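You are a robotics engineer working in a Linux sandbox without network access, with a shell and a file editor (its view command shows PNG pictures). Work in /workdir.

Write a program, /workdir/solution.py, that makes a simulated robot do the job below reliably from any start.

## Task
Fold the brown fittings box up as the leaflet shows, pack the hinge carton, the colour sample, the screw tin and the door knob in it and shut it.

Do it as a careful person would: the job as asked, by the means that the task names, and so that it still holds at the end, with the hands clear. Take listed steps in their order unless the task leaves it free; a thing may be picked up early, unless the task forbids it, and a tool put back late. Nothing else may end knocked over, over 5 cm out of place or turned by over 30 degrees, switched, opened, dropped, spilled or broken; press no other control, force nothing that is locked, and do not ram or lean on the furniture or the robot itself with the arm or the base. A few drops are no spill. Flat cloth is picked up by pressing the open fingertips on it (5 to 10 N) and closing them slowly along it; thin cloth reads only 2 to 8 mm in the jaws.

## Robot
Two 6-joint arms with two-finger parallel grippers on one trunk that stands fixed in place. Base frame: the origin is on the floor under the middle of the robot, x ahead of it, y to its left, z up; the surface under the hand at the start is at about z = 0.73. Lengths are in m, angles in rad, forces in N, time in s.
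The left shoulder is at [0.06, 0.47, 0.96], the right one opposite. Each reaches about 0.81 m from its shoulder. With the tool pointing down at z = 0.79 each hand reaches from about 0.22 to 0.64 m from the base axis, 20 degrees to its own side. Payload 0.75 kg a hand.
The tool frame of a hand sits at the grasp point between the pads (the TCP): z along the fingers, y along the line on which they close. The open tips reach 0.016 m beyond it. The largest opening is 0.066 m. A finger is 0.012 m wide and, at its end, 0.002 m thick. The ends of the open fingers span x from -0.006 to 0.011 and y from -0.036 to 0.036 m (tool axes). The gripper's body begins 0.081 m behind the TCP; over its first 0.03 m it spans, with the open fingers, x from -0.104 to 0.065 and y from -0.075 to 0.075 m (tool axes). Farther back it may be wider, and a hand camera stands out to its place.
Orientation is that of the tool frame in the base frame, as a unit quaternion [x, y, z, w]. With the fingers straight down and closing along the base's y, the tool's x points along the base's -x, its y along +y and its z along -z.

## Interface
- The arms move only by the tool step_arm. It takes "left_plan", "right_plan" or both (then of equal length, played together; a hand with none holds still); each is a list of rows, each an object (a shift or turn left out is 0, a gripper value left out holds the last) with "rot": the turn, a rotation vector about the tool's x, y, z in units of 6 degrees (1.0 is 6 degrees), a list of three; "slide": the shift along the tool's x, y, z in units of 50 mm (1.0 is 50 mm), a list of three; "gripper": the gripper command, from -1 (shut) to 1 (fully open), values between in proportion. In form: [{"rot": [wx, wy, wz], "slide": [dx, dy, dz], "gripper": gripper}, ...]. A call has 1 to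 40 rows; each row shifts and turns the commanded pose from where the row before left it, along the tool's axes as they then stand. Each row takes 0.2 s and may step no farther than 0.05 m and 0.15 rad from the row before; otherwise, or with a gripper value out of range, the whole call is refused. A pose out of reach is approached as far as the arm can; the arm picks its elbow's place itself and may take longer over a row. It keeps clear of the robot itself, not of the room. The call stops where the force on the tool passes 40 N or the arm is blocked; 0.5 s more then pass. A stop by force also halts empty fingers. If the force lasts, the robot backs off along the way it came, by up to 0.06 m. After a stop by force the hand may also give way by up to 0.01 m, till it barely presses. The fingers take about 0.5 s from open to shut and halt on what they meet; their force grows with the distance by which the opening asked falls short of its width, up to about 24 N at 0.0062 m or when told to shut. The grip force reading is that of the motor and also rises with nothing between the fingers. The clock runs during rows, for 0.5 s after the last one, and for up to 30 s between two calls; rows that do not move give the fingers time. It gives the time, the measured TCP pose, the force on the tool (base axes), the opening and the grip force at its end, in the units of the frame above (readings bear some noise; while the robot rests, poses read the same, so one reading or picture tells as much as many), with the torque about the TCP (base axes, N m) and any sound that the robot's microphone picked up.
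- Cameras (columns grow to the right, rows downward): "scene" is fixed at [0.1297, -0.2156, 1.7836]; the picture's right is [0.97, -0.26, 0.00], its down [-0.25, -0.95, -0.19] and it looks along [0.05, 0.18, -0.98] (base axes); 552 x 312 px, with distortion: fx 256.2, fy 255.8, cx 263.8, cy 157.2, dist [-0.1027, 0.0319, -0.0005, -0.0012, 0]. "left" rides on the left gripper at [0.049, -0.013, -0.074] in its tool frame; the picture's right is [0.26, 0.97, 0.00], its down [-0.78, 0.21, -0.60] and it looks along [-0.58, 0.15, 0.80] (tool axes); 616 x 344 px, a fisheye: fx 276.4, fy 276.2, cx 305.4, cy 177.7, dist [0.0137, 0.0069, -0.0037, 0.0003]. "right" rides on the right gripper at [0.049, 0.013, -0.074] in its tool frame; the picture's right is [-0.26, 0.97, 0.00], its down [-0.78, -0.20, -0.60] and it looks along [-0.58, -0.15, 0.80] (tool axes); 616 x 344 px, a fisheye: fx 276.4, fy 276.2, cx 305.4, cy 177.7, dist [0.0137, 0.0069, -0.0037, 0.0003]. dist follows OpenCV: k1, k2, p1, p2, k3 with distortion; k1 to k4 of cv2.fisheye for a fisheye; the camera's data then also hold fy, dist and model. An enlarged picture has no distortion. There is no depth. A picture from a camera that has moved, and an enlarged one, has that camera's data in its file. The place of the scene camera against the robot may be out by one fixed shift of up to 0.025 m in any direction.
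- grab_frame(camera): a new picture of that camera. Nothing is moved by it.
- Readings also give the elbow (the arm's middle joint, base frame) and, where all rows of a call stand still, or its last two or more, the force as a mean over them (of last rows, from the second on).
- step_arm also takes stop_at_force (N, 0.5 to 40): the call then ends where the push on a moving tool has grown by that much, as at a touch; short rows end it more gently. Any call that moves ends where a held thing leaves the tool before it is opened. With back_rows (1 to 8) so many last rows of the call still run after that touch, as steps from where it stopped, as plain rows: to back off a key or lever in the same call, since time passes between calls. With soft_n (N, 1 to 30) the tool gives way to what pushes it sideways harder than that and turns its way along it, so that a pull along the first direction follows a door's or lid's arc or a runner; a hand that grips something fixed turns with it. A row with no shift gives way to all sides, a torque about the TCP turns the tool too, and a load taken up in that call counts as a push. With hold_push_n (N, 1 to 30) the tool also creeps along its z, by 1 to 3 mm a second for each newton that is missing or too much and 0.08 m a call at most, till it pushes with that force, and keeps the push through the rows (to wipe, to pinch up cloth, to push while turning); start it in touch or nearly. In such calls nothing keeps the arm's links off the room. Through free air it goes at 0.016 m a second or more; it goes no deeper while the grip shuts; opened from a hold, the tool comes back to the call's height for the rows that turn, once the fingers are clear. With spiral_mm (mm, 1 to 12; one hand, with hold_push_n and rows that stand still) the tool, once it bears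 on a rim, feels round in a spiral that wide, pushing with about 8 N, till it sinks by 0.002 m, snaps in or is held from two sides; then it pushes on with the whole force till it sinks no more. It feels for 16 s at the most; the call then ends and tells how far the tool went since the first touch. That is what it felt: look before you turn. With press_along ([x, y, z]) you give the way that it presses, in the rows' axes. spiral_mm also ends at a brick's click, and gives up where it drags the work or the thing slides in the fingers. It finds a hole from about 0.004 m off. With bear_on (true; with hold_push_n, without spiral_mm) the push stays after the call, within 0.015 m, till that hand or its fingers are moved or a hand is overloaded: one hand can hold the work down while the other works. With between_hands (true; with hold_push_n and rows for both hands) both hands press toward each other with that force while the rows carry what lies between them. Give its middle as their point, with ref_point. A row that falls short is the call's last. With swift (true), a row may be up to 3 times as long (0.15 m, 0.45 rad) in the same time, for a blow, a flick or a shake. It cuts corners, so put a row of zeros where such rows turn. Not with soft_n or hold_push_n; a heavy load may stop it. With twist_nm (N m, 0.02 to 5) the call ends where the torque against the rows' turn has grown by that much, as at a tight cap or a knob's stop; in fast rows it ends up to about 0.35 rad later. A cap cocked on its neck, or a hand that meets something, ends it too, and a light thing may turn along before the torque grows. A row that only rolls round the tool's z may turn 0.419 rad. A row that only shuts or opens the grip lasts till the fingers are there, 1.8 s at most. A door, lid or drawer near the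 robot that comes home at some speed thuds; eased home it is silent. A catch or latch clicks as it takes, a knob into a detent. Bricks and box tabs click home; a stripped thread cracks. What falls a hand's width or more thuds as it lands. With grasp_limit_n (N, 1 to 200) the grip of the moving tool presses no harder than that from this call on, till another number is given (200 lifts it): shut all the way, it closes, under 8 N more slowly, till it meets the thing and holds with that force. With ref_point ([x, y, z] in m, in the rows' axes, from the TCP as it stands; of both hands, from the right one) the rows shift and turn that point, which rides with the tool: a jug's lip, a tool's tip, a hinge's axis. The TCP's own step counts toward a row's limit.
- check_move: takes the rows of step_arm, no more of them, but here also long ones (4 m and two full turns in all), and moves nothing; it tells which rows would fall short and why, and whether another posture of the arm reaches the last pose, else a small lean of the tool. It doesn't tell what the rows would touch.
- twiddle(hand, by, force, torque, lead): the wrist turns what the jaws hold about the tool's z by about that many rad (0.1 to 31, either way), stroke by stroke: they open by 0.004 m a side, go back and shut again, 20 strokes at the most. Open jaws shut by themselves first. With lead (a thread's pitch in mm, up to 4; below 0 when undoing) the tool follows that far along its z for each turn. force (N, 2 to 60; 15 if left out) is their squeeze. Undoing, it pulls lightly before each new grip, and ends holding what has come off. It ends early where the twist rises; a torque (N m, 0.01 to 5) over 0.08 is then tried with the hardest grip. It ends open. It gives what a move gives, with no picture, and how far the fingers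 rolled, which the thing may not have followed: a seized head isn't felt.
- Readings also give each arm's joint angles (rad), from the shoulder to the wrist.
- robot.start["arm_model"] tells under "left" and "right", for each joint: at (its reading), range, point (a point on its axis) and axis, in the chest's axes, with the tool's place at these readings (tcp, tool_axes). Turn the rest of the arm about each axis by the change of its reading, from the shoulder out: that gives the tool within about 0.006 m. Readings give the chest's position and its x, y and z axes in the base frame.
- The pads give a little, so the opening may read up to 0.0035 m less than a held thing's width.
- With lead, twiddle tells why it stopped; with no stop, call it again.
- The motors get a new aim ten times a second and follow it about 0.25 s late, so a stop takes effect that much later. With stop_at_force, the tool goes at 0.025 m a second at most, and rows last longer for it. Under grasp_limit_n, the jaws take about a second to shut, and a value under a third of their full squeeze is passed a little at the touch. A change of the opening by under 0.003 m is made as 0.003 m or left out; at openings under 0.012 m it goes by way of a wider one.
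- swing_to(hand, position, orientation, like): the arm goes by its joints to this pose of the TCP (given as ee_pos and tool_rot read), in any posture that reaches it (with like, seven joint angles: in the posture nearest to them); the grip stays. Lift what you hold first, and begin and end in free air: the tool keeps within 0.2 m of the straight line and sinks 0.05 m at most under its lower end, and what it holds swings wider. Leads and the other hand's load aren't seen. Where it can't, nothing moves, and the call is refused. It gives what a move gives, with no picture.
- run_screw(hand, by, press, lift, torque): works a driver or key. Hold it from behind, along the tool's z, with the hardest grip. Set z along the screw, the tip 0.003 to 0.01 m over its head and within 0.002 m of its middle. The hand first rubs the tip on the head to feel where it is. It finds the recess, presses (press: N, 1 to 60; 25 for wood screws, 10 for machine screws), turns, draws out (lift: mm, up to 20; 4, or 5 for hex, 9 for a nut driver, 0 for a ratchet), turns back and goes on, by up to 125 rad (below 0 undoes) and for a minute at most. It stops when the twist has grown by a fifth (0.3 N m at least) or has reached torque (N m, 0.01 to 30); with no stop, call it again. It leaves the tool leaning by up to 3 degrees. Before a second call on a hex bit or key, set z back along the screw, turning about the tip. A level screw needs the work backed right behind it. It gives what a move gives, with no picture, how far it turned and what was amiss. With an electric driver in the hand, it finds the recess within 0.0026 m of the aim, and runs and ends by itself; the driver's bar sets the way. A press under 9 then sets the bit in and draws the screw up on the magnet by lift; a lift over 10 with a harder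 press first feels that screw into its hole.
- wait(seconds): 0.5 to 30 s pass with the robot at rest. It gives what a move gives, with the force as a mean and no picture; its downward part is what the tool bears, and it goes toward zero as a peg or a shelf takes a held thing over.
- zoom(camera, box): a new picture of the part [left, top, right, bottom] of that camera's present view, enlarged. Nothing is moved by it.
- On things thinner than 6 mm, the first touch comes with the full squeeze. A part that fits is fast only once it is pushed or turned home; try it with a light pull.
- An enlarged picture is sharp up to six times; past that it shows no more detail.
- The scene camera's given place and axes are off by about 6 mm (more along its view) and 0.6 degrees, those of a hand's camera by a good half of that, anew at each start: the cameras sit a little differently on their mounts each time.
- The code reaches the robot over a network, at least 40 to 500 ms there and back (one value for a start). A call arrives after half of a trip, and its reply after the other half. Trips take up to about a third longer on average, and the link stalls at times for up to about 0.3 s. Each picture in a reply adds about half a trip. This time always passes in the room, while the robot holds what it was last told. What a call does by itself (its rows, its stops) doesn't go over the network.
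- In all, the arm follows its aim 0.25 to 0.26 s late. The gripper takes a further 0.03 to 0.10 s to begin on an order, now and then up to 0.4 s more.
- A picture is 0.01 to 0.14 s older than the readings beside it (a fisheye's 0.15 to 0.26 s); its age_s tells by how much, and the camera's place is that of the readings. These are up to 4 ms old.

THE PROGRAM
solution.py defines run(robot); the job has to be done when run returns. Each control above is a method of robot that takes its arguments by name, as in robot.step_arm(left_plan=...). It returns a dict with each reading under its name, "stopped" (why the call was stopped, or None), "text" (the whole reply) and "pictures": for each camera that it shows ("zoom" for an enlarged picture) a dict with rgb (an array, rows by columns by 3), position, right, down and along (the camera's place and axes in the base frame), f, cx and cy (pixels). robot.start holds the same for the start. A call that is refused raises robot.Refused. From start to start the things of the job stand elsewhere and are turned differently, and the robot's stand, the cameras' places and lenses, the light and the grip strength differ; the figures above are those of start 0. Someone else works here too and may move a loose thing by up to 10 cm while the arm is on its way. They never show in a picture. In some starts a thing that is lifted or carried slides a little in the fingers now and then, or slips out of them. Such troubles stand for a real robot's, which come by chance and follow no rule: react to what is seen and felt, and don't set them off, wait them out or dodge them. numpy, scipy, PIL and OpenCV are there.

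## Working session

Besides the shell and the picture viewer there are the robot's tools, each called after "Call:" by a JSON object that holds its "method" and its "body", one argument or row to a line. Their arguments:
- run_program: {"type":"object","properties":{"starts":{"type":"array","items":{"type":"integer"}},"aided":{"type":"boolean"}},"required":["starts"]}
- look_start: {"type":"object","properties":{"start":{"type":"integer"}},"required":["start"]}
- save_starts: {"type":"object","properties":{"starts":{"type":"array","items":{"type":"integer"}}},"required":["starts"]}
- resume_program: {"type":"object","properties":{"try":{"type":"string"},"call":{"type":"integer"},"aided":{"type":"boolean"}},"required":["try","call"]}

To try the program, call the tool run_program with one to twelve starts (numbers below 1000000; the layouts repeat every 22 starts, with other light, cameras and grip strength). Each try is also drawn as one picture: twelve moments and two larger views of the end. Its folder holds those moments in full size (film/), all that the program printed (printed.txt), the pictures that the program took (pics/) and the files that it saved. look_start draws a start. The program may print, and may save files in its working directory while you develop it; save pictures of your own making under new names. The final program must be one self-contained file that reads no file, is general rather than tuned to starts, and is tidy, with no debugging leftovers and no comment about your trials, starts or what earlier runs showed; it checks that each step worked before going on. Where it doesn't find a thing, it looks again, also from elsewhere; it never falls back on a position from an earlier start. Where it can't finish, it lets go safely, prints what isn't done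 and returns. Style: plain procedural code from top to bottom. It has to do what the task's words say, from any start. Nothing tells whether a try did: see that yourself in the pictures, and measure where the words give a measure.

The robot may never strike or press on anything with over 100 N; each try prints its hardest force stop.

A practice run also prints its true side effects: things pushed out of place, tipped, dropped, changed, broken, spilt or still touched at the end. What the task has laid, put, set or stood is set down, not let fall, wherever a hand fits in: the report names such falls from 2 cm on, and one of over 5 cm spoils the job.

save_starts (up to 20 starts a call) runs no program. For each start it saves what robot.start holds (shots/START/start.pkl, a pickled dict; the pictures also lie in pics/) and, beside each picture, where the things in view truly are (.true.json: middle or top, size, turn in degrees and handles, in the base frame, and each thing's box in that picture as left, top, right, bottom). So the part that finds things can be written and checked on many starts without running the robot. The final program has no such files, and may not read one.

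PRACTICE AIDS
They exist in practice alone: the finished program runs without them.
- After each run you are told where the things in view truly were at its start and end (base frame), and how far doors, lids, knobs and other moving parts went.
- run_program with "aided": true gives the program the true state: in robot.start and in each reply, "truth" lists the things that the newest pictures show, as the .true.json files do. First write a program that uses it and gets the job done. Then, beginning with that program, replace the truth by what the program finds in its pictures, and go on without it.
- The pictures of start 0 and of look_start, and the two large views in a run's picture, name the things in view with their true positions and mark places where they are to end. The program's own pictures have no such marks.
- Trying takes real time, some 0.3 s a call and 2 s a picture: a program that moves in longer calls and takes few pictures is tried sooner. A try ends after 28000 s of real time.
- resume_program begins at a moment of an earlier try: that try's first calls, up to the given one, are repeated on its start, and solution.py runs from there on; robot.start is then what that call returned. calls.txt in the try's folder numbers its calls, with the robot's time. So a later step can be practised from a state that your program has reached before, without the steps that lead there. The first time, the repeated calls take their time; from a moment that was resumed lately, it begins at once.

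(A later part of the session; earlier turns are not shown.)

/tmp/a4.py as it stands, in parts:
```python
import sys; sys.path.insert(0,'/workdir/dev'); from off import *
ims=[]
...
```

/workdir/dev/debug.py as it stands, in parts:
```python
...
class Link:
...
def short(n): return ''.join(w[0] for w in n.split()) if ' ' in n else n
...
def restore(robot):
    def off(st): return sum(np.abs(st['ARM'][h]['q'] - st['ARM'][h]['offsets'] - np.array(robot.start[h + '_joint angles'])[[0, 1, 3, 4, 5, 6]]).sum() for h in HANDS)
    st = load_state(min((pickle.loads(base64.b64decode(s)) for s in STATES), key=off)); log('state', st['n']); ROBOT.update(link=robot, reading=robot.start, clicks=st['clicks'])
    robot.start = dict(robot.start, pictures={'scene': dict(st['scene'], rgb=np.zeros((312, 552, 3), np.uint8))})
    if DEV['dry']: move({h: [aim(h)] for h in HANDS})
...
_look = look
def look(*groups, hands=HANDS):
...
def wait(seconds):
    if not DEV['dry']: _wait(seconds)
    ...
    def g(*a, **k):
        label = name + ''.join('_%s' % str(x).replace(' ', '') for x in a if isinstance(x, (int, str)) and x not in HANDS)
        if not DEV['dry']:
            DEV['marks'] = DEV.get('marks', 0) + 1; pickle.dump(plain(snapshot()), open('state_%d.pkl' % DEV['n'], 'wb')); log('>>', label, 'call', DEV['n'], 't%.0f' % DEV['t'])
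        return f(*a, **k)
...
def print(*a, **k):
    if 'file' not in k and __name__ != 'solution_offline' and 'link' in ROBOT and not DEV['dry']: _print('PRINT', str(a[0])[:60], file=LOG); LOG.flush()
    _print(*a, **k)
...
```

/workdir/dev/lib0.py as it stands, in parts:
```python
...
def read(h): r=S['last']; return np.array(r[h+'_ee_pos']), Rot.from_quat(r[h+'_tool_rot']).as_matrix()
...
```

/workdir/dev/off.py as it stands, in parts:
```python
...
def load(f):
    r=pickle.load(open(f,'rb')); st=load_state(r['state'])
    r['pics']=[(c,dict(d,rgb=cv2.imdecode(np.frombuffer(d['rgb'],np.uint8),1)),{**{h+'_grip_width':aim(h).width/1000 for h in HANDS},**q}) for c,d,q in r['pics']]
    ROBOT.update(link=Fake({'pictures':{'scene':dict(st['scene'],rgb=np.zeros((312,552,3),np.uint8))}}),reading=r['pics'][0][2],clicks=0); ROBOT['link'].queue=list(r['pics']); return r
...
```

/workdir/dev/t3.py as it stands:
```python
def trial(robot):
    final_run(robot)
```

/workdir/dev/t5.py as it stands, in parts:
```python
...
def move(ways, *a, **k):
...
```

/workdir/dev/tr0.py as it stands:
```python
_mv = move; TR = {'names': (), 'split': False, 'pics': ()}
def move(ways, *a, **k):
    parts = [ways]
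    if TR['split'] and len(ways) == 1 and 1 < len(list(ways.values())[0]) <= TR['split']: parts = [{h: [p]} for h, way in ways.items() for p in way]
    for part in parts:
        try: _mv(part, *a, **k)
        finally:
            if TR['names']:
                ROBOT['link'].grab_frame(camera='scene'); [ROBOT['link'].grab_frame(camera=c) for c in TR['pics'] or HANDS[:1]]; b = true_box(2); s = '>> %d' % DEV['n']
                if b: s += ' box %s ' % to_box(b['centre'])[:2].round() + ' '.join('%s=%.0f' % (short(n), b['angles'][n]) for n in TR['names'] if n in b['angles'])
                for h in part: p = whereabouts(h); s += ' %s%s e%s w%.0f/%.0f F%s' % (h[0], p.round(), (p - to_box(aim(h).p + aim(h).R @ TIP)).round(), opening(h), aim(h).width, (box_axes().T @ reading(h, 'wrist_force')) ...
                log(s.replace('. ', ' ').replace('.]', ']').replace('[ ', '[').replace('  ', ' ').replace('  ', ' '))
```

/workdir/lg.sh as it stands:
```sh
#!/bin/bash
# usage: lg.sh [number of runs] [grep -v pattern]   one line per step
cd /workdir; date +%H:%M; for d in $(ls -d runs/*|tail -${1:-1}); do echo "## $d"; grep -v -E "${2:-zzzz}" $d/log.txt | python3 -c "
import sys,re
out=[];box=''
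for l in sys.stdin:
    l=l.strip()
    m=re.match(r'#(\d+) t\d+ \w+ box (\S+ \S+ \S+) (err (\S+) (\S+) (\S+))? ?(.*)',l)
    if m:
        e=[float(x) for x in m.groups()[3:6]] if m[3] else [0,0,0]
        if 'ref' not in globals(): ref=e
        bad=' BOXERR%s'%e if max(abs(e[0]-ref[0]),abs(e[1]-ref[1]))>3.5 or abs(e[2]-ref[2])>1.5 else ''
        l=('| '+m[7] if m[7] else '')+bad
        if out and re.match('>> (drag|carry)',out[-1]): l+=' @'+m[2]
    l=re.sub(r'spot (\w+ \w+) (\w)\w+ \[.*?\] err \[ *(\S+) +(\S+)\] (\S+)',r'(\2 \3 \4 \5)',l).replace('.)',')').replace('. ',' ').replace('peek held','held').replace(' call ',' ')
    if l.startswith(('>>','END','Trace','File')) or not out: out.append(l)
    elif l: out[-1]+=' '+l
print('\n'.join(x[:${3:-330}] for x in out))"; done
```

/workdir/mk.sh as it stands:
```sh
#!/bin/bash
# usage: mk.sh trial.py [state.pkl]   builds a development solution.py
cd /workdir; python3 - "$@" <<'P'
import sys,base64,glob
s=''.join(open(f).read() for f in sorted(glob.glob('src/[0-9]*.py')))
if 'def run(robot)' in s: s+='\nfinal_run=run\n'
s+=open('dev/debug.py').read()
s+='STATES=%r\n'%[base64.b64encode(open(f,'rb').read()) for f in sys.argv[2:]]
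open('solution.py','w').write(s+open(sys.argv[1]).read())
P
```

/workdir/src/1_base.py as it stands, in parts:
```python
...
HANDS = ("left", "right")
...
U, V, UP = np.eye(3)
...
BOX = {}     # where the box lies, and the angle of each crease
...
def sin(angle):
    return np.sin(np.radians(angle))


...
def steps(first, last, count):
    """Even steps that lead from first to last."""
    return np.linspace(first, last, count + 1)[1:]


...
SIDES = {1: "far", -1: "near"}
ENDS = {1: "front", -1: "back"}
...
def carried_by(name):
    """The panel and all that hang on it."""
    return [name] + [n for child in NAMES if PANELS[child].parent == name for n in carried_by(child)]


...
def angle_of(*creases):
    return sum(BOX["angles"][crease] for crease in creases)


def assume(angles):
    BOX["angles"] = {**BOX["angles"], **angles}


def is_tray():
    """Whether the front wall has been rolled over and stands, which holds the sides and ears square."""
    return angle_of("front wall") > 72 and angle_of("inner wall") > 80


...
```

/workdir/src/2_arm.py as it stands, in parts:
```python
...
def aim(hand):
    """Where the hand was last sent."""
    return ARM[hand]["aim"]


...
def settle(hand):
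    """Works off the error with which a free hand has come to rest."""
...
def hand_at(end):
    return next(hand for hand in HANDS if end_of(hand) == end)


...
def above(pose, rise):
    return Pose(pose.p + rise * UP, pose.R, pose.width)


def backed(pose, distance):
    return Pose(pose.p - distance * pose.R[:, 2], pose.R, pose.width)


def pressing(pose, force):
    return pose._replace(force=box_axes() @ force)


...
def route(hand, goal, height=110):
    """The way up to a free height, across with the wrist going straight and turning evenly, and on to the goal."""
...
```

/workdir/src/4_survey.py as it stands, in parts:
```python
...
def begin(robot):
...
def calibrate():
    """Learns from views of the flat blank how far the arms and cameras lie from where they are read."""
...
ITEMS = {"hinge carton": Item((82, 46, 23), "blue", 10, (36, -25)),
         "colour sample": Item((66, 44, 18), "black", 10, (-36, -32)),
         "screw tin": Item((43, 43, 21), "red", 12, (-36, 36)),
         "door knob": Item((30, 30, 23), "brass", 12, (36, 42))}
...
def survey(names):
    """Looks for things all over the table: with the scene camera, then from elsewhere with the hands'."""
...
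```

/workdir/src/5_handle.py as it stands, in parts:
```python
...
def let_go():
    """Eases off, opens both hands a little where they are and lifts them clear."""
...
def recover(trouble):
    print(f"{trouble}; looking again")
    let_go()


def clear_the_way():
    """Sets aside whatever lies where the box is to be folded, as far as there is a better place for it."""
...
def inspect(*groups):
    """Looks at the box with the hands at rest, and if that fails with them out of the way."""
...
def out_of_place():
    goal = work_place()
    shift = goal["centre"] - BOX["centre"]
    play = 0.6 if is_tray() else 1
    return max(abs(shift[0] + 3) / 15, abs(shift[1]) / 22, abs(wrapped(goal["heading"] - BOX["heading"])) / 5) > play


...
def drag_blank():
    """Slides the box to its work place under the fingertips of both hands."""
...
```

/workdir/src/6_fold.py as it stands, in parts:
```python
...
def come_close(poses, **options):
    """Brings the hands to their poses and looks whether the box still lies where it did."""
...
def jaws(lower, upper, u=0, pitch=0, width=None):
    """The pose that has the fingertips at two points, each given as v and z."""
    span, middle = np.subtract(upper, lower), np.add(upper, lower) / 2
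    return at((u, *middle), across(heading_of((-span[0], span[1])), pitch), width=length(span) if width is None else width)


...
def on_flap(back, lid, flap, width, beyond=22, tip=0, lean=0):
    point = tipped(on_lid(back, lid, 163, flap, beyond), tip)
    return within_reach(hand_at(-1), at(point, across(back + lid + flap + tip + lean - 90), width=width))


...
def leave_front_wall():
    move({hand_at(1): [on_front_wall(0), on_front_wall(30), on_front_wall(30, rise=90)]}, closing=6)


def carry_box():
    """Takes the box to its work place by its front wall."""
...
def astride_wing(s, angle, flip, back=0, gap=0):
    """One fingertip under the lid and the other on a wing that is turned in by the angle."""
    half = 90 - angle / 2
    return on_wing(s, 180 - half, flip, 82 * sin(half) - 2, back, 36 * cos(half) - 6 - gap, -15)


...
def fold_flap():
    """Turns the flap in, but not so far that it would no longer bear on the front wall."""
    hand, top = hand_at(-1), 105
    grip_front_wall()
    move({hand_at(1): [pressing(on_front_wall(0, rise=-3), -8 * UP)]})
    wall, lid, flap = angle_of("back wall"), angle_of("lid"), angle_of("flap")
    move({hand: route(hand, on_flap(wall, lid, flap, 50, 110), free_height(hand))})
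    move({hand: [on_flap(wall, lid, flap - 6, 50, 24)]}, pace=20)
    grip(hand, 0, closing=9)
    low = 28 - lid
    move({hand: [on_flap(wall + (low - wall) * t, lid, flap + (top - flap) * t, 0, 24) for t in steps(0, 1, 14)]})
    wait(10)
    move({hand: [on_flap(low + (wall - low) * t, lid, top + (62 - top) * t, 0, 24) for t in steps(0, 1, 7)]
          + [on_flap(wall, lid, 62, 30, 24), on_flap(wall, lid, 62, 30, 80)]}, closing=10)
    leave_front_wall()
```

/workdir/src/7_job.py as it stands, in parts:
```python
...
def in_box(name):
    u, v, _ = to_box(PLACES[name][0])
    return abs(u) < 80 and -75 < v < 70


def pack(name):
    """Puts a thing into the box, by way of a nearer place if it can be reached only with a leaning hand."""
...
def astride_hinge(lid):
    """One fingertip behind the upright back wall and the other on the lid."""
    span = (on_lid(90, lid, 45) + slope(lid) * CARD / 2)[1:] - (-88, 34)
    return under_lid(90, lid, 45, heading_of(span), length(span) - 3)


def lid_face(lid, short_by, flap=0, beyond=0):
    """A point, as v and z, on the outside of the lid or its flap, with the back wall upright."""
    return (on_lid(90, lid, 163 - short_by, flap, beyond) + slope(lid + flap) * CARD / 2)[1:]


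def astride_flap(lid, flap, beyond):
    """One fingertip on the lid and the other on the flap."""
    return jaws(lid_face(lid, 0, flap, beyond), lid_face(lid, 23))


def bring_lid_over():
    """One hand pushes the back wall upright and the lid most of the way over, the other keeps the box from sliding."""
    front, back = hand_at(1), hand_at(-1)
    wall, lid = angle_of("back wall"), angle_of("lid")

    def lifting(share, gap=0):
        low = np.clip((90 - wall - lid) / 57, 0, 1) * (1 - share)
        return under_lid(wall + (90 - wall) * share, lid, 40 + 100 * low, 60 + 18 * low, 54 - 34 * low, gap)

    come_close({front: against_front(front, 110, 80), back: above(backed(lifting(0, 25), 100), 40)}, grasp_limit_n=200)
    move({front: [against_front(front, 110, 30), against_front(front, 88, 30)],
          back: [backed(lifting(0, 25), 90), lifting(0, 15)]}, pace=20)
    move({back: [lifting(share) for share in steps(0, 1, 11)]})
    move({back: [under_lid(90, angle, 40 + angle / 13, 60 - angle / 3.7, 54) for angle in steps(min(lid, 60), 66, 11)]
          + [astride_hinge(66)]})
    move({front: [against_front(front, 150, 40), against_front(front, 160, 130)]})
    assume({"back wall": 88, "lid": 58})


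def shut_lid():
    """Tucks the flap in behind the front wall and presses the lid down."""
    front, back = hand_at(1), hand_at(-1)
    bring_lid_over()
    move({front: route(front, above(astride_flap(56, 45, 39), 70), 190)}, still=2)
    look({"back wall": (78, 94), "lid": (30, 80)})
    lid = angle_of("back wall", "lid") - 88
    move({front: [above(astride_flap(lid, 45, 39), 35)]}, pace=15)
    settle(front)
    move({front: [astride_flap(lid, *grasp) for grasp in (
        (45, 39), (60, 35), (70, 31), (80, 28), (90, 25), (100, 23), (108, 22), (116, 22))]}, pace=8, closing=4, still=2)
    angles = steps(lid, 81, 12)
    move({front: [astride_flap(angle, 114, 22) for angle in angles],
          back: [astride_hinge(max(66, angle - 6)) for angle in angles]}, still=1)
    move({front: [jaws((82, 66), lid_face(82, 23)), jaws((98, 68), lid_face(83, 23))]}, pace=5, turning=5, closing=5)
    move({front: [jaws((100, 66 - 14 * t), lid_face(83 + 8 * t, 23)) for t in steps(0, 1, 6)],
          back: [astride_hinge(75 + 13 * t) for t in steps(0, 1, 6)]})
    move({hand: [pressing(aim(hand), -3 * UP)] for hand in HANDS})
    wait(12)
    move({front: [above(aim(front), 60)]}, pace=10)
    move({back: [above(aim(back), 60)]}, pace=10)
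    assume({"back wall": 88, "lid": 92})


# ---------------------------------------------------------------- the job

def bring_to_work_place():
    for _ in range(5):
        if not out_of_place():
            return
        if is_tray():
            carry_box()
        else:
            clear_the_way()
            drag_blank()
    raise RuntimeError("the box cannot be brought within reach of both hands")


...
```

```bash
cd /workdir; cat runs/079_start107/log.txt runs/080_start110/log.txt | cut -c1-200
```

```text
state 531
#535 t1173 look box 397 44 94.8 err 1.2 -4.1 -0.2 
#543 t1191 look box 394 53 93.7 err 2.1 -2.8 -0.3 lid=51(51.7) bw=92(90.5)
>> 547 box [-2 3] bw=90 lid=52 flap=61 l[-2 56 172] e[-2 -0 -1] w59/59 F[1 -1 2]
>> 551 box [-2 3] bw=90 lid=52 flap=61 l[-1 56 170] e[-1 -0 -3] w59/59 F[-4 4 0]
>> 555 box [-2 3] bw=90 lid=52 flap=61 l[-0 57 171] e[-0 1 -2] w59/59 F[-5 6 0]
>> 559 box [-2 3] bw=90 lid=55 flap=61 l[ 1 57 137] e[1 1 -1] w59/59 F[1 -1 4]
>> 563 box [-2 3] bw=90 lid=56 flap=75 l[ 1 49 130] e[1 2 -1] w41/41 F[4 -4 -0]
>> 567 box [-2 3] bw=89 lid=58 flap=90 l[ 1 48 127] e[1 5 -4] w30/32 F[4 -2 -1]
>> 571 box [-1 3] bw=88 lid=60 flap=99 l[ 3 45 128] e[3 6 -1] w26/26 F[3 -1 0]
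>> 575 box [-1 3] bw=90 lid=61 flap=101 l[ 3 51 118] e[3 6 -1] w26/27 F[4 -1 0] r[ 5 -75 50] e[5 -9 -3] w54/53 F[-3 -8 5]
>> 579 box [-1 3] bw=87 lid=69 flap=95 l[ 3 55 108] e[3 5 -1] w26/27 F[5 -2 -0] r[ 4 -74 50] e[4 -7 -4] w54/53 F[-3 -5 3]
>> 583 box [-1 1] bw=86 lid=74 flap=90 l[3 57 98] e[3 3 -1] w26/27 F[1 2 4] r[ 2 -71 50] e[2 -4 -4] w54/53 F[-3 -4 2]
>> 587 box [-1 1] bw=86 lid=78 flap=91 l[3 59 88] e[3 2 0] w26/27 F[1 2 3] r[ 1 -71 49] e[1 -5 -4] w54/53 F[-2 -3 2]
>> 591 box [-1 -0] bw=86 lid=79 flap=91 l[3 60 82] e[3 1 5] w27/27 F[-2 6 12] r[ 3 -72 47] e[3 -6 -4] w51/52 F[-6 -6 4]
>> 595 box [-0 -1] bw=87 lid=84 flap=92 l[2 62 66] e[2 2 -0] w27/27 F[1 -0 3] r[ 0 -72 45] e[0 -6 -5] w52/51 F[-3 -5 2]
END t1221 calls 595 cpu 2
state 555
#559 t1069 look box 396 44 92.5 err 2.6 -2.1 -0.5 
#567 t1085 look box 393 53 91.7 err 2.6 -3.2 -0.3 lid=54(53.1) bw=90(90.5)
>> 571 box [-3 3] bw=90 lid=53 flap=60 l[ 0 56 168] e[0 -2 -2] w59/59 F[6 -8 -1]
>> 575 box [-3 3] bw=90 lid=53 flap=60 l[ 1 59 171] e[1 1 1] w59/59 F[6 -6 -0]
>> 579 box [-3 3] bw=90 lid=53 flap=60 l[ 1 59 170] e[1 1 0] w59/59 F[7 -8 0]
>> 583 box [-3 3] bw=90 lid=53 flap=60 l[-1 58 169] e[-1 0 0] w59/59 F[4 -6 0]
>> 587 box [-3 3] bw=90 lid=55 flap=60 l[-0 60 134] e[-0 2 -0] w59/59 F[2 0 2]
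>> 591 box [-3 4] bw=90 lid=57 flap=71 l[ 1 52 127] e[1 3 -0] w41/41 F[4 -4 -0]
>> 595 box [-3 4] bw=90 lid=57 flap=89 l[ 3 48 126] e[3 4 -1] w32/32 F[4 -3 0]
>> 599 box [-2 3] bw=89 lid=59 flap=98 l[ 4 47 125] e[4 6 -1] w24/26 F[3 -1 1]
>> 603 box [-2 3] bw=90 lid=62 flap=96 l[ 4 53 115] e[4 7 -2] w28/27 F[4 -1 0] r[ 7 -74 53] e[7 -7 0] w54/53 F[-2 -4 4]
>> 607 box [-2 3] bw=86 lid=70 flap=91 l[ 4 55 109] e[4 5 1] w28/27 F[3 1 1] r[ 6 -73 53] e[6 -6 0] w54/53 F[-1 -4 3]
>> 611 box [-3 2] bw=86 lid=76 flap=86 l[3 60 95] e[3 5 -2] w28/27 F[0 2 3] r[ 5 -71 53] e[5 -5 0] w54/53 F[-3 -4 2]
>> 615 box [-3 1] bw=86 lid=78 flap=87 l[4 62 86] e[4 5 -1] w28/27 F[2 1 3] r[ 4 -73 51] e[4 -6 -2] w54/53 F[-4 -4 3]
>> 619 box [-2 -1] bw=86 lid=79 flap=87 l[5 60 82] e[5 1 5] w29/27 F[-3 4 13] r[ 4 -73 49] e[4 -8 -3] w54/52 F[-5 -7 4]
>> 623 box [-1 -2] bw=87 lid=78 flap=90 l[6 61 79] e[6 -0 13] w31/27 F[-8 12 24] r[ 6 -73 50] e[6 -8 0] w52/51 F[-7 -11 11]
END t1107 calls 623 cpu 2
```

```bash
cd /workdir && python3 - <<'E'
s=open('src/7_job.py').read()
a=s.index('def astride_flap('); b=s.index('def bring_lid_over')
s=s[:a]+'''def astride_flap(lid, share):
    """One fingertip on the lid and the other near the edge of the flap, which it turns in as the share goes to 1."""
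    return jaws(lid_face(lid, 0, 45 + 77 * share, 39 - 9 * share), lid_face(lid, 23 + 9 * share))


'''+s[b:]
a=s.index('def shut_lid('); b=s.index('# ---------------------------------------------------------------- the job')
s=s[:a]+'''def shut_lid():
    """Tucks the flap in behind the front wall and presses the lid down."""
    front, back = hand_at(1), hand_at(-1)
    if angle_of("back wall", "lid") < 150:
        bring_lid_over()
    else:
        come_close({back: backed(astride_hinge(66), 70)}, grasp_limit_n=200)
        move({back: [backed(astride_hinge(66), distance) for distance in (60, 0)]}, pace=10)
    move({front: route(front, above(astride_flap(56, 0), 70), 190)}, still=2)
    look({"back wall": (78, 94), "lid": (30, 84)})
    lid = min(76, angle_of("back wall", "lid") - 88)
    if lid < 46:
        raise RuntimeError("the lid does not come over")
    move({front: [above(astride_flap(lid, 0), 35)]}, pace=15)
    settle(front)
    move({front: [astride_flap(lid, share) for share in np.linspace(0, 1, 9)]}, pace=8, closing=4, still=2)
    angles = steps(lid, 77, 10)
    move({front: [astride_flap(angle, 1) for angle in angles],
          back: [astride_hinge(max(66, angle - 6)) for angle in angles]}, still=1)
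    move({front: [jaws(tip, lid_face(angle, 32)) for tip, angle in (((67, 61), 80), ((74, 62), 82), ((98, 68), 83))],
          back: [astride_hinge(75)]}, pace=3, turning=4, closing=5)
    move({front: [jaws((100, 66 - 14 * t), lid_face(83 + 8 * t, 32)) for t in steps(0, 1, 6)],
          back: [astride_hinge(75 + 13 * t) for t in steps(0, 1, 6)]})
    move({hand: [pressing(aim(hand), -3 * UP)] for hand in HANDS})
    wait(12)
    move({front: [above(aim(front), 60)]}, pace=10)
    move({back: [above(aim(back), 60)]}, pace=10)
    assume({"back wall": 88, "lid": 92, "flap": 85})


'''+s[b:]
open('src/7_job.py','w').write(s)
E
cat dev/tr0.py > dev/t5.py; cat >> dev/t5.py <<'E'
def trial(robot):
    restore(robot)
    front, back = hand_at(1), hand_at(-1)
    bring_lid_over()
    move({front: route(front, above(astride_flap(56, 0), 70), 190)}, still=2)
    look({"back wall": (78, 94), "lid": (30, 84)})
    lid = min(76, angle_of("back wall", "lid") - 88)
    move({front: [above(astride_flap(lid, 0), 35)]}, pace=15)
    settle(front)
    TR.update(names=('back wall', 'lid', 'flap'), split=0, pics=HANDS)
    for shares in np.array_split(np.linspace(0, 1, 9), 3):
        move({front: [astride_flap(lid, share) for share in shares]}, pace=8, closing=4)
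    for angles in np.array_split(steps(lid, 77, 10), 4):
        move({front: [astride_flap(angle, 1) for angle in angles],
          back: [astride_hinge(max(66, angle - 6)) for angle in angles]})
    for tip, angle in (((67, 61), 80), ((74, 62), 82), ((98, 68), 83)):
        move({front: [jaws(tip, lid_face(angle, 32))], back: [astride_hinge(75)]}, pace=3, turning=4, closing=5)
    move({front: [jaws((100, 66 - 14 * t), lid_face(83 + 8 * t, 32)) for t in steps(0, 1, 6)],
          back: [astride_hinge(75 + 13 * t) for t in steps(0, 1, 6)]})
    move({hand: [pressing(aim(hand), -3 * UP)] for hand in HANDS})
    TR.update(names=())
    wait(12)
    move({front: [above(aim(front), 60)]}, pace=10)
    move({back: [above(aim(back), 60)]}, pace=10)
    assume({"back wall": 88, "lid": 92, "flap": 85})
    inspect({"back wall": (12, 92), "lid": (0, 100)})
E
./mk.sh dev/t3.py; python3 /tmp/dry.py '[(0,0,0,0),(0,6,13,3),(0,-12,-13,-3),(0,6,30,-3),(0,-12,30,3)]' | grep -E "###|shut|ERR|jump"
./mk.sh dev/t5.py runs/078_start107/state_531.pkl runs/078_start110/state_555.pkl runs/078_start28/state_513.pkl
```

```text
#### 0 0 0 0
#### 0 6 13 3
#### 0 -12 -13 -3
#### 0 6 30 -3
#### 0 -12 30 3
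```

Call:
{"method": "resume_program", "body": {
  "try": "078_start110",
  "call": 555,
  "aided": true
}}

```text
start 110: the program ran to its end; ended at 1130 s after 69 calls; force stops 0; side effects: none; picture: runs/081_start110/film.png
truly, at the start (base frame, m): brown fittings box middle [0.363, 0.109, 0.731], turned 170.0 degrees; hinge carton middle [0.381, -0.343, 0.741], turned -161.0 degrees; brown fittings box inside top [0.362, 0.107, 0.733], turned 170.0 degrees; colour sample middle [0.259, -0.364, 0.739], turned -144.0 degrees; screw tin middle [0.542, 0.311, 0.74], turned -99.0 degrees; door knob middle [0.316, 0.372, 0.741], turned 147.0 degrees; brown fittings box inner wall middle [0.391, 0.276, 0.731], turned to -0.0 degrees (shut 90.0, open 0.0); brown fittings box wall top middle [0.386, 0.248, 0.731], turned to -0.0 degrees (shut 90.0, open 0.0); brown fittings box front wall middle [0.381, 0.22, 0.731], turned to -0.0 degrees (shut 90.0, open 0.0); brown fittings box left front ear middle [0.497, 0.2, 0.731], turned to -0.0 degrees (shut 90.0, open 0.0); brown fittings box lid middle [0.326, -0.107, 0.731], turned to 0.0 degrees (shut 90.0, open 0.0); brown fittings box left lid wing middle [0.431, -0.128, 0.731], turned to 0.0 degrees (shut 90.0, open 0.0); brown fittings box back wall middle [0.344, -0.002, 0.731], turned to -0.0 degrees (shut 90.0, open 0.0); brown fittings box lid flap middle [0.309, -0.208, 0.731], turned to 0.0 degrees (shut 90.0, open 0.0); brown fittings box right front ear middle [0.266, 0.239, 0.731], turned to -0.0 degrees (shut 90.0, open 0.0); brown fittings box right lid wing middle [0.22, -0.093, 0.731], turned to 0.0 degrees (shut 90.0, open 0.0)
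truly, at the end (base frame, m): brown fittings box inside top [0.392, 0.049, 0.733], turned -178.0 degrees; brown fittings box wall top middle [0.389, 0.135, 0.783], turned to 85.5 degrees (shut 90.0, open 0.0); brown fittings box back wall middle [0.396, -0.037, 0.757], turned to 87.7 degrees (shut 90.0, open 0.0); brown fittings box front wall middle [0.389, 0.138, 0.757], turned to 89.5 degrees (shut 90.0, open 0.0); brown fittings box inner wall middle [0.389, 0.131, 0.758], turned to 93.7 degrees (shut 90.0, open 0.0); brown fittings box lid flap middle [0.389, 0.126, 0.755], turned to 85.1 degrees (shut 90.0, open 0.0); brown fittings box lid middle [0.393, 0.044, 0.779], turned to 94.6 degrees (shut 90.0, open 0.0); brown fittings box right lid wing middle [0.306, 0.043, 0.759], turned to 91.3 degrees (shut 90.0, open 0.0); brown fittings box right side middle [0.301, 0.047, 0.757], turned to 89.9 degrees (shut 90.0, open 0.0); brown fittings box left lid wing middle [0.478, 0.05, 0.759], turned to 93.4 degrees (shut 90.0, open 0.0); brown fittings box left side middle [0.483, 0.055, 0.757], turned to 91.4 degrees (shut 90.0, open 0.0); leaflet middle [0.676, -0.017, 0.863], turned -85.0 degrees; concealed hinge middle [0.395, -0.565, 0.752], turned -90.0 degrees; hinge holder middle [0.333, -0.565, 0.742], turned -90.0 degrees; concealed hinge middle [0.275, -0.565, 0.752], turned -90.0 degrees
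truly, parts that move: brown fittings box inner wall turns from 90 (shut) to 0 (open) degrees: -0 at the start, -0 to 93.7 on the way, 93.7 at the end; brown fittings box wall top turns from 90 (shut) to 0 (open) degrees: -0 at the start, -0 to 85.5 on the way, 85.5 at the end; brown fittings box front wall turns from 90 (shut) to 0 (open) degrees: -0 at the start, -0 to 89.5 on the way, 89.5 at the end; brown fittings box left front ear turns from 90 (shut) to 0 (open) degrees: -0 at the start, -0 to -0 on the way, -0 at the end; brown fittings box lid turns from 90 (shut) to 0 (open) degrees: 0 at the start, -0.6 to 94.6 on the way, 94.6 at the end; brown fittings box left lid wing turns from 90 (shut) to 0 (open) degrees: 0 at the start, 0 to 93.8 on the way, 93.4 at the end; brown fittings box back wall turns from 90 (shut) to 0 (open) degrees: -0 at the start, -0 to 90.5 on the way, 87.7 at the end; brown fittings box lid flap turns from 90 (shut) to 0 (open) degrees: 0 at the start, 0 to 112.9 on the way, 85.1 at the end
```

```bash
cd /workdir; cat $(ls -d runs/*|tail -1)/log.txt | cut -c1-200
```

```text
state 555
#559 t1069 look box 396 44 92.6 err 2.6 -2.2 -0.4 
#567 t1085 look box 395 50 92.4 err 3.1 -3.3 -0.6 lid=56(54.6) bw=90(90.5)
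>> 573 box [-4 3] bw=90 lid=59 flap=60 l[ 2 58 122] e[2 2 -1] w54/54 F[5 -6 -0]
>> 577 box [-4 3] bw=90 lid=59 flap=87 l[ 2 51 116] e[2 3 -0] w45/45 F[4 -4 -1]
>> 581 box [-3 3] bw=88 lid=63 flap=110 l[ 3 44 114] e[3 6 -2] w31/32 F[2 2 1]
>> 585 box [-3 3] bw=88 lid=68 flap=113 l[ 4 49 103] e[4 4 0] w31/32 F[1 2 2] r[ 5 -73 53] e[5 -6 -0] w54/53 F[-5 -7 5]
>> 589 box [-3 2] bw=86 lid=75 flap=107 l[4 52 89] e[4 4 -1] w31/32 F[1 0 2] r[ 3 -72 51] e[3 -5 -2] w54/53 F[-4 -4 2]
>> 593 box [-3 0] bw=86 lid=78 flap=105 l[3 54 80] e[3 3 -1] w31/32 F[1 2 3] r[ 1 -73 48] e[1 -6 -5] w54/53 F[-4 -4 2]
>> 597 box [-3 -1] bw=86 lid=82 flap=104 l[3 56 69] e[3 3 -3] w31/32 F[-0 2 3] r[ 1 -73 47] e[1 -7 -5] w54/52 F[-4 -4 1]
>> 601 box [-3 -1] bw=87 lid=84 flap=92 l[4 59 66] e[4 4 -2] w28/29 F[-0 3 -2] r[ 2 -73 47] e[2 -8 -3] w51/51 F[-5 -6 2]
>> 605 box [-3 -1] bw=87 lid=85 flap=92 l[1 58 66] e[1 -1 -1] w33/33 F[-4 2 2] r[ 2 -73 47] e[2 -8 -3] w51/51 F[-5 -5 1]
>> 609 box [-3 0] bw=87 lid=86 flap=91 l[0 68 68] e[0 -2 -1] w55/55 F[-3 3 2] r[ 2 -72 47] e[2 -6 -3] w51/51 F[-3 -4 0]
>> 613 box [-3 1] bw=88 lid=93 flap=87 l[2 73 50] e[2 0 -2] w54/56 F[-5 4 2] r[ 2 -69 44] e[2 -5 -1] w48/48 F[-5 -6 2]
>> 617 box [-3 1] bw=88 lid=94 flap=86 l[2 73 48] e[2 1 -4] w54/56 F[-2 3 1] r[ 2 -70 42] e[2 -6 -2] w48/48 F[-5 -6 7]
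#624 t1130 look box 395 48 92.2 err 2.6 -3.2 0.2 lid=95(94.6) bw=87(87.7)
END t1130 calls 624 cpu 6
```

```bash
cd /workdir && python3 - <<'E'
s=open('src/7_job.py').read()
a=s.index('def bring_to_work_place(')
s=s[:a]+'''def is_covered():
    return angle_of("back wall", "lid") > 125


def bring_to_work_place():
    for _ in range(5):
        if is_covered() or not out_of_place():
            return
        if is_tray():
            carry_box()
        else:
            clear_the_way()
            drag_blank()
    raise RuntimeError("the box cannot be brought within reach of both hands")


def fold(creases, least, groups, step, *arguments):
    """Takes a step, again if need be, till the creases are seen to stand at least at the angle."""
    for _ in range(6):
        if angle_of(*creases) < least:
            try:
                bring_to_work_place()
                step(*arguments)
            except RuntimeError as trouble:
                recover(trouble)
            inspect(*groups)
    if angle_of(*creases) < least:
        raise RuntimeError(f"the {creases[-1]} does not stay folded")


def lock_front():
    (press_tabs_home if is_tray() else roll_front_over)()


def close_up():
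    (shut_lid if angle_of("flap") > 45 or is_covered() else fold_flap)()


def fold_box():
    for s in (-1, 1):
        side, *ears = carried_by(f"{SIDES[s]} side")
        fold([side], 82, [{side: (0, 110)}] + [{ear: (-46, 4)} for ear in ears], fold_side, s)
    for e, s in itertools.product(ENDS, SIDES):
        ear = f"{SIDES[s]} {ENDS[e]} ear"
        fold([ear], 78, [{ear: (-46, 120)}], fold_ear, s, e)
    fold(["front wall"], 22, [{"front wall": (0, 92)}], raise_front)
    fold(["wall top"], 20, [{"front wall": (8, 72), "wall top": (0, 80)}], bend_wall_top)
    fold(["wall top"], 82, [{"front wall": (22, 92)}], lock_front)
    assume({"front wall": 90})
    fold(["back wall"], 22, [{"back wall": (0, 70), "lid": (-8, 12)}], raise_back)
    for s in SIDES:
        wing = f"{SIDES[s]} wing"
        fold([wing], 90, [{"back wall": (15, 60)}, {wing: (0, 120)}], fold_wing, s)
    fold(["flap"], 45, [{"back wall": (15, 60)}, {"flap": (0, 100)}], fold_flap)


def pack_box():
    for name in ITEMS:
        for _ in range(7):
            if not in_box(name):
                try:
                    pack(name)
                except RuntimeError as trouble:
                    recover(trouble)
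                    survey([name])
        if not in_box(name):
            raise RuntimeError(f"the {name} is not in the box")


def run(robot):
    begin(robot)
    try:
        calibrate()
        survey(ITEMS)
        clear_the_way()
        fold_box()
        pack_box()
        fold(["back wall", "lid"], 173, [{"back wall": (12, 92), "lid": (0, 100)}, {"flap": (-20, 100)}], close_up)
    except (RuntimeError, robot.Refused) as trouble:
        print(f"Not done: {trouble}.")
        let_go()
'''
open('src/7_job.py','w').write(s)
s=open('src/6_fold.py').read()
old=s[s.index('    low = 28 - lid\n'):]
s=s.replace(old,'''    move({hand: [on_flap(wall + (28 - wall) * t, lid * (1 - t), flap + (top - flap) * t, 0, 24) for t in steps(0, 1, 14)]})
    wait(10)
    move({hand: [on_flap(28 + 5 * t, 0, top + (62 - top) * t, 0, 24) for t in steps(0, 1, 7)]
          + [on_flap(33, 0, 62, 30, 24), on_flap(33, 0, 62, 30, 80)]}, closing=10)
    leave_front_wall()


''')
s=s.replace('82 * sin(half) - 2','84 * sin(half) - 4')
open('src/6_fold.py','w').write(s)
E
./lg.sh 9 "zzz" 260 2>/dev/null | awk '/078_start110/{f=1} /078_start113/{f=0} f' | head -32
```

```text
## runs/078_start110
(s 6 -4 0) (s 3 -5 0) (s 3 -3 2) (s 2 0 0)
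>> park_hingecarton 36 t60 (r 2 -3 -1) (r 3 -3 -1) (r 2 -2 1)
>> park_doorknob 56 t93 (l 4 -4 0) (l 3 -2 0) (l 4 -6 0)
>> drag_blank 72 t119  @366 105 80.2  @396 40 88.5
>> fold_side_-1 85 t139 | ns=7(7.2) | ns=28(26.9) | nfe=-21(-21.4) ns=88(88.6) nbe=-21(-21.4)
>> fold_side_1 129 t217 !! 140 ['stopped in row 13 (right hand):  at 40 N  ['fold_side:1407', 'get_under:1394'] [-4  3  1.] [-1 -1  5.] PRINT a move was stopped: stopped in row 13 (right hand): the forc | ffe=2(0.5) fs=0(0.1)
>> fold_side_1 147 t243 | fs=14(17.1) | ffe=-41(-40.6) fs=95(94.4) fbe=-41(-40.6)
>> fold_ear_1_1 183 t306 | ffe=95(90.2)
>> fold_ear_-1_1 200 t344 | nfe=89(88.8)
>> fold_ear_1_-1 219 t387 | fbe=91(90.2)
>> fold_ear_-1_-1 238 t427 | nbe=93(89.7)
>> raise_front 256 t469 | fw=44(42.6)
>> bend_wall_top 275 t505 | wt=39(34.1) fw=36(37.5)
>> roll_front_over 292 t542 | iw=108(102.9) wt=72(76.1) fw=92(89.6)
>> press_tabs_home 311 t578 | iw=108(102.9) wt=72(76.1) !! 320 ['heard: click, click'] | fw=90(89.5)
>> raise_back 325 t596 | lid=-2(-0.8) bw=34(33.0)
>> carry_box 344 t643  @386 44 91.1  @391 36 92.4
>> fold_wing_1 360 t666 | lid=-2(-10.9) fw=84(84.6) flap=0(-5.4) | fw=94(93.9) bw=33(33.0) flap=0(-5.4)
>> carry_box 389 t748 | flap=0(-5.4) @387 39 91.3 | flap=0(-5.4) @394 35 92.0
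>> fold_wing_-1 405 t771 | flap=0(-5.4) | flap=0(-5.4) | lid=-2(-10.5) flap=0(-5.5) nw=95(85.9) | bw=31(31.5) flap=0(-5.5) nw=93(92.1)
>> fold_flap 432 t845 | flap=0(-5.5) | bw=30(29.3) flap=66(60.8)
>> pack_hingecarton 450 t891 (r 2 -2 1) (r 2 -2 -2) PRINT the hinge carton slipped out of the fingers; looking again (s 2 -2 -1)
>> pack_hingecarton 465 t919 (r 3 -2 -1) (r 2 -2 -1) (r 4.4 -2.8 0)
>> pack_coloursample 487 t961 (r 2 -2 0) (r 2 -2 0) (r 2.9 -1.2 0)
>> pack_screwtin 510 t999 (l 5 -6 0) (l 4 -6 0) (l 2.6 -3.9 0)
>> pack_doorknob 531 t1030 (l 3 -6 0) (l 2 -5 0) (l 3.7 -4.9 0)
>> shut_lid 555 t1063 | lid=55(53.5) bw=90(90.5) | lid=54(53.6) bw=49(49.6) flap=61(21.8)
>> shut_lid 581 t1122 | flap=61(21.8) | lid=72(72.6) bw=85(85.2) flap=61(21.8) | lid=54(54.1) bw=49(49.8) flap=61(20.4)
>> carry_box 607 t1188 | flap=61(20.4) @402 53 90.8 | flap=60(20.4) @391 34 92.8
>> shut_lid 623 t1215 | flap=60(20.4) | lid=70(71.7) bw=85(85.3) flap=60(20.4) | lid=54(54.3) bw=50(49.9) flap=60(21.0)
>> shut_lid 649 t1275 | flap=60(21.0) | lid=72(71.1) bw=85(84.9) flap=60(21.0) | lid=51(54.9) bw=49(49.9) flap=59(-2.0)
```

```bash
cd /workdir && for s in 107 113 114 28 61; do echo "## $s"; grep -E "^>>|!!|PRINT|failed|no sight" runs/078_start$s/log.txt | sed -E 's/ call [0-9]+ t[0-9]+//; s/>> //' | cut -c1-70 | tr '\n' ';' ; echo; done
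```

```text
## 107
park_screwtin;drag_blank;fold_side_-1;fold_side_1;fold_ear_1_1;fold_ear_-1_1;fold_ear_1_-1;fold_ear_-1_-1;raise_front;bend_wall_top;roll_front_over;carry_box;press_tabs_home;   !! 318 ['heard: click, click'];raise_back;fold_wing_1;fold_wing_-1;fold_wing_-1;fold_flap;pack_hingecarton;pack_coloursample;pack_screwtin;pack_doorknob;shut_lid;   !! 548 ['stopped in row 6 (left hand):  at 40 N  ['fold:1812', 'shu;PRINT a move was stopped: stopped in row 6 (left hand): the force ;carry_box;   !! 560 ['stopped in row 4 (left hand):  at 47 N  ['carry_box:1601',;PRINT a move was stopped: stopped in row 4 (left hand): the force ;
## 113
park_screwtin;park_screwtin;drag_blank;drag_blank;fold_side_-1;fold_side_1;fold_ear_1_1;fold_ear_-1_1;fold_ear_1_-1;fold_ear_-1_-1;raise_front;bend_wall_top;roll_front_over;carry_box;   !! 282 ['heard: click, click'];press_tabs_home;raise_back;fold_wing_1;carry_box;fold_wing_-1;fold_flap;pack_hingecarton;pack_coloursample;pack_screwtin;pack_doorknob;shut_lid;
## 114
park_hingecarton;park_doorknob;drag_blank;fold_side_-1;fold_side_1;fold_ear_1_1;fold_ear_-1_1;fold_ear_1_-1;fold_ear_-1_-1;raise_front;bend_wall_top;roll_front_over;carry_box;press_tabs_home;   !! 308 ['heard: click, click'];raise_back;fold_wing_1;fold_wing_-1;fold_flap;fold_flap;fold_flap;fold_flap;carry_box;fold_flap;pack_hingecarton;pack_coloursample;pack_screwtin;pack_doorknob;shut_lid;
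## 28
park_hingecarton;park_coloursample;drag_blank;drag_blank;fold_side_-1;fold_side_1;fold_ear_1_1;fold_ear_-1_1;fold_ear_1_-1;fold_ear_-1_-1;raise_front;bend_wall_top;roll_front_over;press_tabs_home;   !! 309 ['heard: click, click'];raise_back;fold_wing_1;carry_box;fold_wing_-1;fold_flap;pack_hingecarton;pack_coloursample;pack_screwtin;pack_doorknob;shut_lid;shut_lid;carry_box;shut_lid;shut_lid;shut_lid;carry_box;shut_lid;PRINT Not done: the back wall does not stay folded.;
## 61
park_hingecarton;PRINT the hinge carton is not where it was; looking again;park_coloursample;park_hingecarton;drag_blank;fold_side_-1;fold_side_1;fold_ear_1_1;fold_ear_-1_1;fold_ear_1_-1;fold_ear_-1_-1;raise_front;bend_wall_top;roll_front_over;press_tabs_home;   !! 324 ['heard: click, click'];raise_back;fold_wing_1;fold_wing_-1;fold_flap;pack_hingecarton;pack_coloursample;pack_screwtin;pack_doorknob;shut_lid;   look failed the box is not to be seen;
```

```bash
cd /workdir && ./lg.sh 9 "zzz" 200 2>/dev/null > /tmp/l.txt; awk '/078_start113/{f=1} /078_start114/{f=0} f' /tmp/l.txt | head -32;  awk '/078_start114/{f=1} /078_start28/{f=0} f' /tmp/l.txt | grep -E "wing|flap"; grep "^#" runs/078_start113/log.txt | head -5
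```

```text
## runs/078_start113
(s -7 -2 0) (s -9 -5 0) (s -7 -1 -1) (s -7 0 0)
>> park_screwtin 36 t66 (l -6 -3 0) (l -9 -1 0)
>> park_screwtin 44 t80 (l -7 -3 0) (l -8 -3 0) (l -7 -3 0)
>> drag_blank 59 t104  @462 37 77.6  @409 37 85.1
>> drag_blank 72 t124  @409 37 85.1  @404 37 89.4
>> fold_side_-1 85 t143 | ns=16(16.8) | nbe=-24(-24.1) nfe=-25(-24.2) ns=91(89.7)
>> fold_side_1 118 t206 | fs=11(14.3) | fbe=-20(-19.2) ffe=-19(-19.2) fs=89(88.7)
>> fold_ear_1_1 152 t270 | ffe=90(90.3)
>> fold_ear_-1_1 170 t310 | nfe=88(88.9)
>> fold_ear_1_-1 187 t353 | fbe=91(89.2)
>> fold_ear_-1_-1 205 t393 | nbe=92(89.8)
>> raise_front 221 t434 | fw=46(44.4)
>> bend_wall_top 240 t472 | wt=39(32.7) fw=36(39.2)
>> roll_front_over 257 t509 | wt=39(32.7) | wt=72(79.9) fw=90(89.5) iw=108(99.1)
>> carry_box 276 t548 | wt=72(79.9) iw=108(99.1) @404 38 88.9 !! 282 ['heard: click, click'] | wt=72(80.4) iw=108(98.6) @388 36 92.7
>> press_tabs_home 292 t577 | wt=72(80.4) iw=108(98.6) | fw=90(89.4)
>> raise_back 304 t594 | lid=0(-0.7) bw=33(33.0)
>> fold_wing_1 323 t647  BOXERR[-8.2, 2.9, -0.0] | lid=0(-11.3) fw=83(83.8) | fw=95(94.4) bw=30(31.2)
>> carry_box 352 t731  @383 36 91.6  @394 36 91.9
>> fold_wing_-1 365 t753 | lid=0(-10.3) flap=0(-4.3) nw=89(86.2) | flap=0(-4.1) nw=97(93.7) bw=29(30.4)
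>> fold_flap 393 t836 | flap=0(-4.1) | flap=61(61.5) bw=29(29.0)
>> pack_hingecarton 411 t888 (r -7 -2 -1) (r -6 -3 -1) (r -7.4 1.5 -1)
>> pack_coloursample 433 t927 (r -6 -2 0) (r -6 -2 0) (r -5.7 -0.8 0)
>> pack_screwtin 456 t968 (l -8 -3 0) (l -7 -3 0) (l -8 -4.7 0)
>> pack_doorknob 477 t1001 (l -8 -4 0) (l -9 -4 0) spot door knob left [430.7  82 ] err [-7.3 -5 ] 0
>> shut_lid 500 t1037 | lid=51(51.3) bw=91(90.5) | lid=96(94.6) flap=59(85.1) bw=87(87.7)
END t1103 calls 529 cpu 43
>> fold_wing_1 332 t638 | lid=-2(-7.2) flap=0(-4.7) fw=85(85.5) | bw=35(34.2) flap=0(-4.7) fw=94(95.4)
>> fold_wing_-1 361 t727 | flap=0(-4.7) | flap=0(-4.7) fw=91(95.4) | nw=88(87.3) flap=0(-8.0) | nw=91(91.1) bw=33(32.5) flap=0(-5.3)
>> fold_flap 388 t802 | flap=0(-5.3) | bw=41(30.9) flap=2(60.4)
>> fold_flap 406 t848 | bw=41(30.9) flap=2(60.4) | bw=39(29.0) flap=12(60.4) fw=100(95.3)
>> fold_flap 424 t895 | bw=39(29.0) flap=12(60.4) | bw=36(27.8) flap=21(60.4) fw=100(95.3)
>> fold_flap 442 t940 | bw=36(27.8) flap=21(60.4) fw=99(95.3) | bw=30(27.1) flap=45(60.4) iw=91(95.2) fw=101(95.3)
>> carry_box 460 t991 | flap=47(60.4) iw=91(95.2) @390 51 91.1 | flap=53(60.3) wt=88(83.7) iw=91(95.4) @393 38 91.9
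>> fold_flap 473 t1012 | flap=53(60.3) wt=88(83.7) iw=91(95.4) | bw=28(27.1) flap=62(61.2) wt=88(83.5) iw=91(95.6)
>> shut_lid 581 t1214 | wt=88(83.5) iw=91(95.6) | bw=90(90.5) lid=51(51.5) wt=88(83.5) BOXERR[-3.5, 1.6, -0.3] | bw=87(87.7) lid=95(94.1) flap=62(85.7) wt=88(83.8) iw=91(95.4)
#63 t109 look box 462 37 77.6 err -7.9 -2.8 -0.4 
#72 t124 look box 409 37 85.1 err -6.9 -2.1 0.1 
#76 t130 look box 409 37 85.1 err -6.8 -2.2 0.1 
#85 t143 look box 404 37 89.4 err -6.7 -2.4 0.4 
#89 t147 look box 403 37 89.4 err -8.5 -2.0 0.4 
```

```bash
cd /workdir && cat dev/reg.py; cat /tmp/a4.py; ./mk.sh dev/t3.py; cat > /tmp/j1.py <<'E'
import sys,time; sys.path.insert(0,'/workdir/dev'); from off import *
for f in sorted(glob.glob('/workdir/runs/078*/rec_*_look.pkl')):
    r=pickle.load(open(f,'rb')); g=r['groups']
    if len(g)==2 and 'back wall' in g[0] and len(g[0])==1:
        out=[]
        for groups in (g,({**g[0],**g[1]},)):
            r=load(f); t0=time.time()
            try: m._look(*groups); out.append(' '.join('%s=%.0f'%(short(n),BOX['angles'][n]) for n in ('back wall','lid',*g[1]))+' %.0fs'%(time.time()-t0))
            except Exception as e: out.append(repr(e)[:30])
        print(f[18:-9],out,[round(r['things'][k]['now']) for k in r['things'] if k in('back wall','lid')],r['truth']['angles'].get(list(g[1])[0]))
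E
python3 /tmp/j1.py
```

```text
"""regression of look() over recorded looks: reg.py 'glob' 'python to run first'"""
import sys; sys.path.insert(0,'/workdir/dev'); from off import *
exec(sys.argv[2] if len(sys.argv)>2 else '')
E=[];A=[]
for f in sorted(glob.glob('/workdir/runs/%s/rec_*_look.pkl'%sys.argv[1])):
    r=load(f); t=r['truth']; tag=f.split('/')[-2]+'/'+f.split('_')[-2]
    if not t: continue
    cams=[c for c,_,_ in r['pics']]
    if cams.count('scene')==1: ROBOT['link'].queue.append(r['pics'][0])
    try: m._look(*r['groups'],hands=[c for c in cams if c!='scene'])
    except RuntimeError as e: print(tag,'FAIL',e); continue
    E.append([*(BOX['centre']-t['centre'])[:2],wrapped(BOX['heading']-t['heading'])])
    bad={short(n):(round(BOX['angles'][n]),round(t['angles'][n])) for g in r['groups'] for n in g if n in t['angles'] and (A.append(BOX['angles'][n]-t['angles'][n]) or abs(A[-1])>6)}
    if bad or abs(E[-1][2])>1.5 or max(np.abs(E[-1][:2]))>9: print(tag,bad,np.round(E[-1],1))
print(len(E),'std',np.std(E,0).round(2).tolist(),'angles',len(A),'median abs %.2f'%np.median(np.abs(A)),'rms %.2f'%np.sqrt(np.mean(np.square(A))))
import sys; sys.path.insert(0,'/workdir/dev'); from off import *
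ims=[]
for f in sys.argv[1:]:
    f=glob.glob('/workdir/runs/%s/rec_%s_look.pkl'%tuple(f.split('/')))[0]
    r=load(f); t=r['truth']; cams=[c for c,_,_ in r['pics']]
    if cams.count('scene')==1: ROBOT['link'].queue.append(r['pics'][0])
    keep={}; _m=m.matches
    def mm(p,b,n): keep.update(p=p,b=b); e=agreement(p,b,n); print('  match',len(n),np.round(e),[np.round(agreement([q],b,n)).tolist() for q in p]); return _m(p,b,n)
    m.matches=mm; t0=time.time()
    try: m._look(*r['groups'],hands=[c for c in cams if c!='scene'])
    except RuntimeError as e: print('FAIL',e)
    m.matches=_m; b=keep['b']
    print(f[-30:],'%.1fs'%(time.time()-t0),(b['centre']-t['centre']).round(),round(b['heading']-t['heading'],1),{n:(round(b['angles'][n]),t['angles'].get(n)) for g in r['groups'] for n in g})
    ims+=[drawn(p,b,0.7) for p in keep['p']]+[np.zeros((9,9,3),np.uint8)]*(3-len(keep['p']))
sheet(ims,3)
start107/rec_056 ['bw=35 lid=-2 fw=96 1s', 'bw=35 lid=-2 fw=97 3s'] [-1, 34] 95.9
start107/rec_060 ['bw=33 lid=-2 nw=87 0s', 'bw=32 lid=-2 nw=87 3s'] [-1, 32] 86.7
start107/rec_063 ['bw=33 lid=-2 nw=99 0s', 'bw=32 lid=-2 nw=99 3s'] [-2, 32] 98.1
start107/rec_065 ['bw=32 lid=-2 flap=62 0s', 'bw=32 lid=-2 flap=64 2s'] [-1, 30] 60.9
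start110/rec_059 ['bw=33 lid=-2 fw=94 1s', 'bw=34 lid=-2 fw=95 3s'] [-1, 33] 93.9
start110/rec_065 ['bw=31 lid=-2 nw=93 1s', 'bw=31 lid=-2 nw=92 3s'] [-2, 32] 92.1
start110/rec_067 ['bw=30 lid=-2 flap=66 0s', 'bw=31 lid=-2 flap=61 2s'] [-1, 29] 60.8
start113/rec_057 ['bw=30 lid=0 fw=95 1s', 'bw=30 lid=0 fw=95 3s'] [-2, 31] 94.4
start113/rec_063 ['bw=29 lid=0 nw=97 1s', 'bw=29 lid=0 nw=95 3s'] [-2, 30] 93.7
start113/rec_065 ['bw=29 lid=0 flap=61 1s', 'bw=28 lid=0 flap=69 2s'] [-1, 29] 61.5
start114/rec_056 ['bw=35 lid=-2 fw=94 1s', 'bw=35 lid=-2 fw=94 3s'] [34, -1] 95.4
start114/rec_060 ['bw=33 lid=-2 nw=91 1s', 'bw=33 lid=-2 nw=92 3s'] [32, -1] 91.1
start114/rec_062 ['bw=41 lid=-2 flap=2 0s', 'bw=39 lid=-2 flap=23 2s'] [31, 0] 60.4
start114/rec_064 ['bw=39 lid=-2 flap=12 0s', 'bw=30 lid=-2 flap=62 2s'] [29, -1] 60.4
start114/rec_066 ['bw=36 lid=-2 flap=21 1s', 'bw=35 lid=-2 flap=29 2s'] [28, -2] 60.4
start114/rec_068 ['bw=30 lid=-2 flap=45 0s', 'bw=30 lid=-2 flap=45 2s'] [27, -2] 60.4
start114/rec_072 ['bw=28 lid=-2 flap=62 0s', 'bw=28 lid=-2 flap=64 2s'] [27, -2] 61.2
start28/rec_057 ['bw=35 lid=-3 fw=95 0s', 'bw=35 lid=-3 fw=95 3s'] [34, -1] 94.8
start28/rec_063 ['bw=33 lid=-3 nw=95 1s', 'bw=33 lid=-3 nw=94 3s'] [32, -1] 94.2
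start28/rec_065 ['bw=32 lid=-3 flap=67 0s', 'bw=32 lid=-3 flap=64 2s'] [30, 0] 61.3
start61/rec_064 ['bw=34 lid=0 fw=95 0s', 'bw=35 lid=0 fw=98 2s'] [34, -1] 96.0
start61/rec_068 ['bw=33 lid=0 nw=95 0s', 'bw=34 lid=0 nw=100 3s'] [33, -1] 92.3
start61/rec_070 ['bw=31 lid=0 flap=63 0s', 'bw=31 lid=0 flap=63 2s'] [31, -1] 60.9
```

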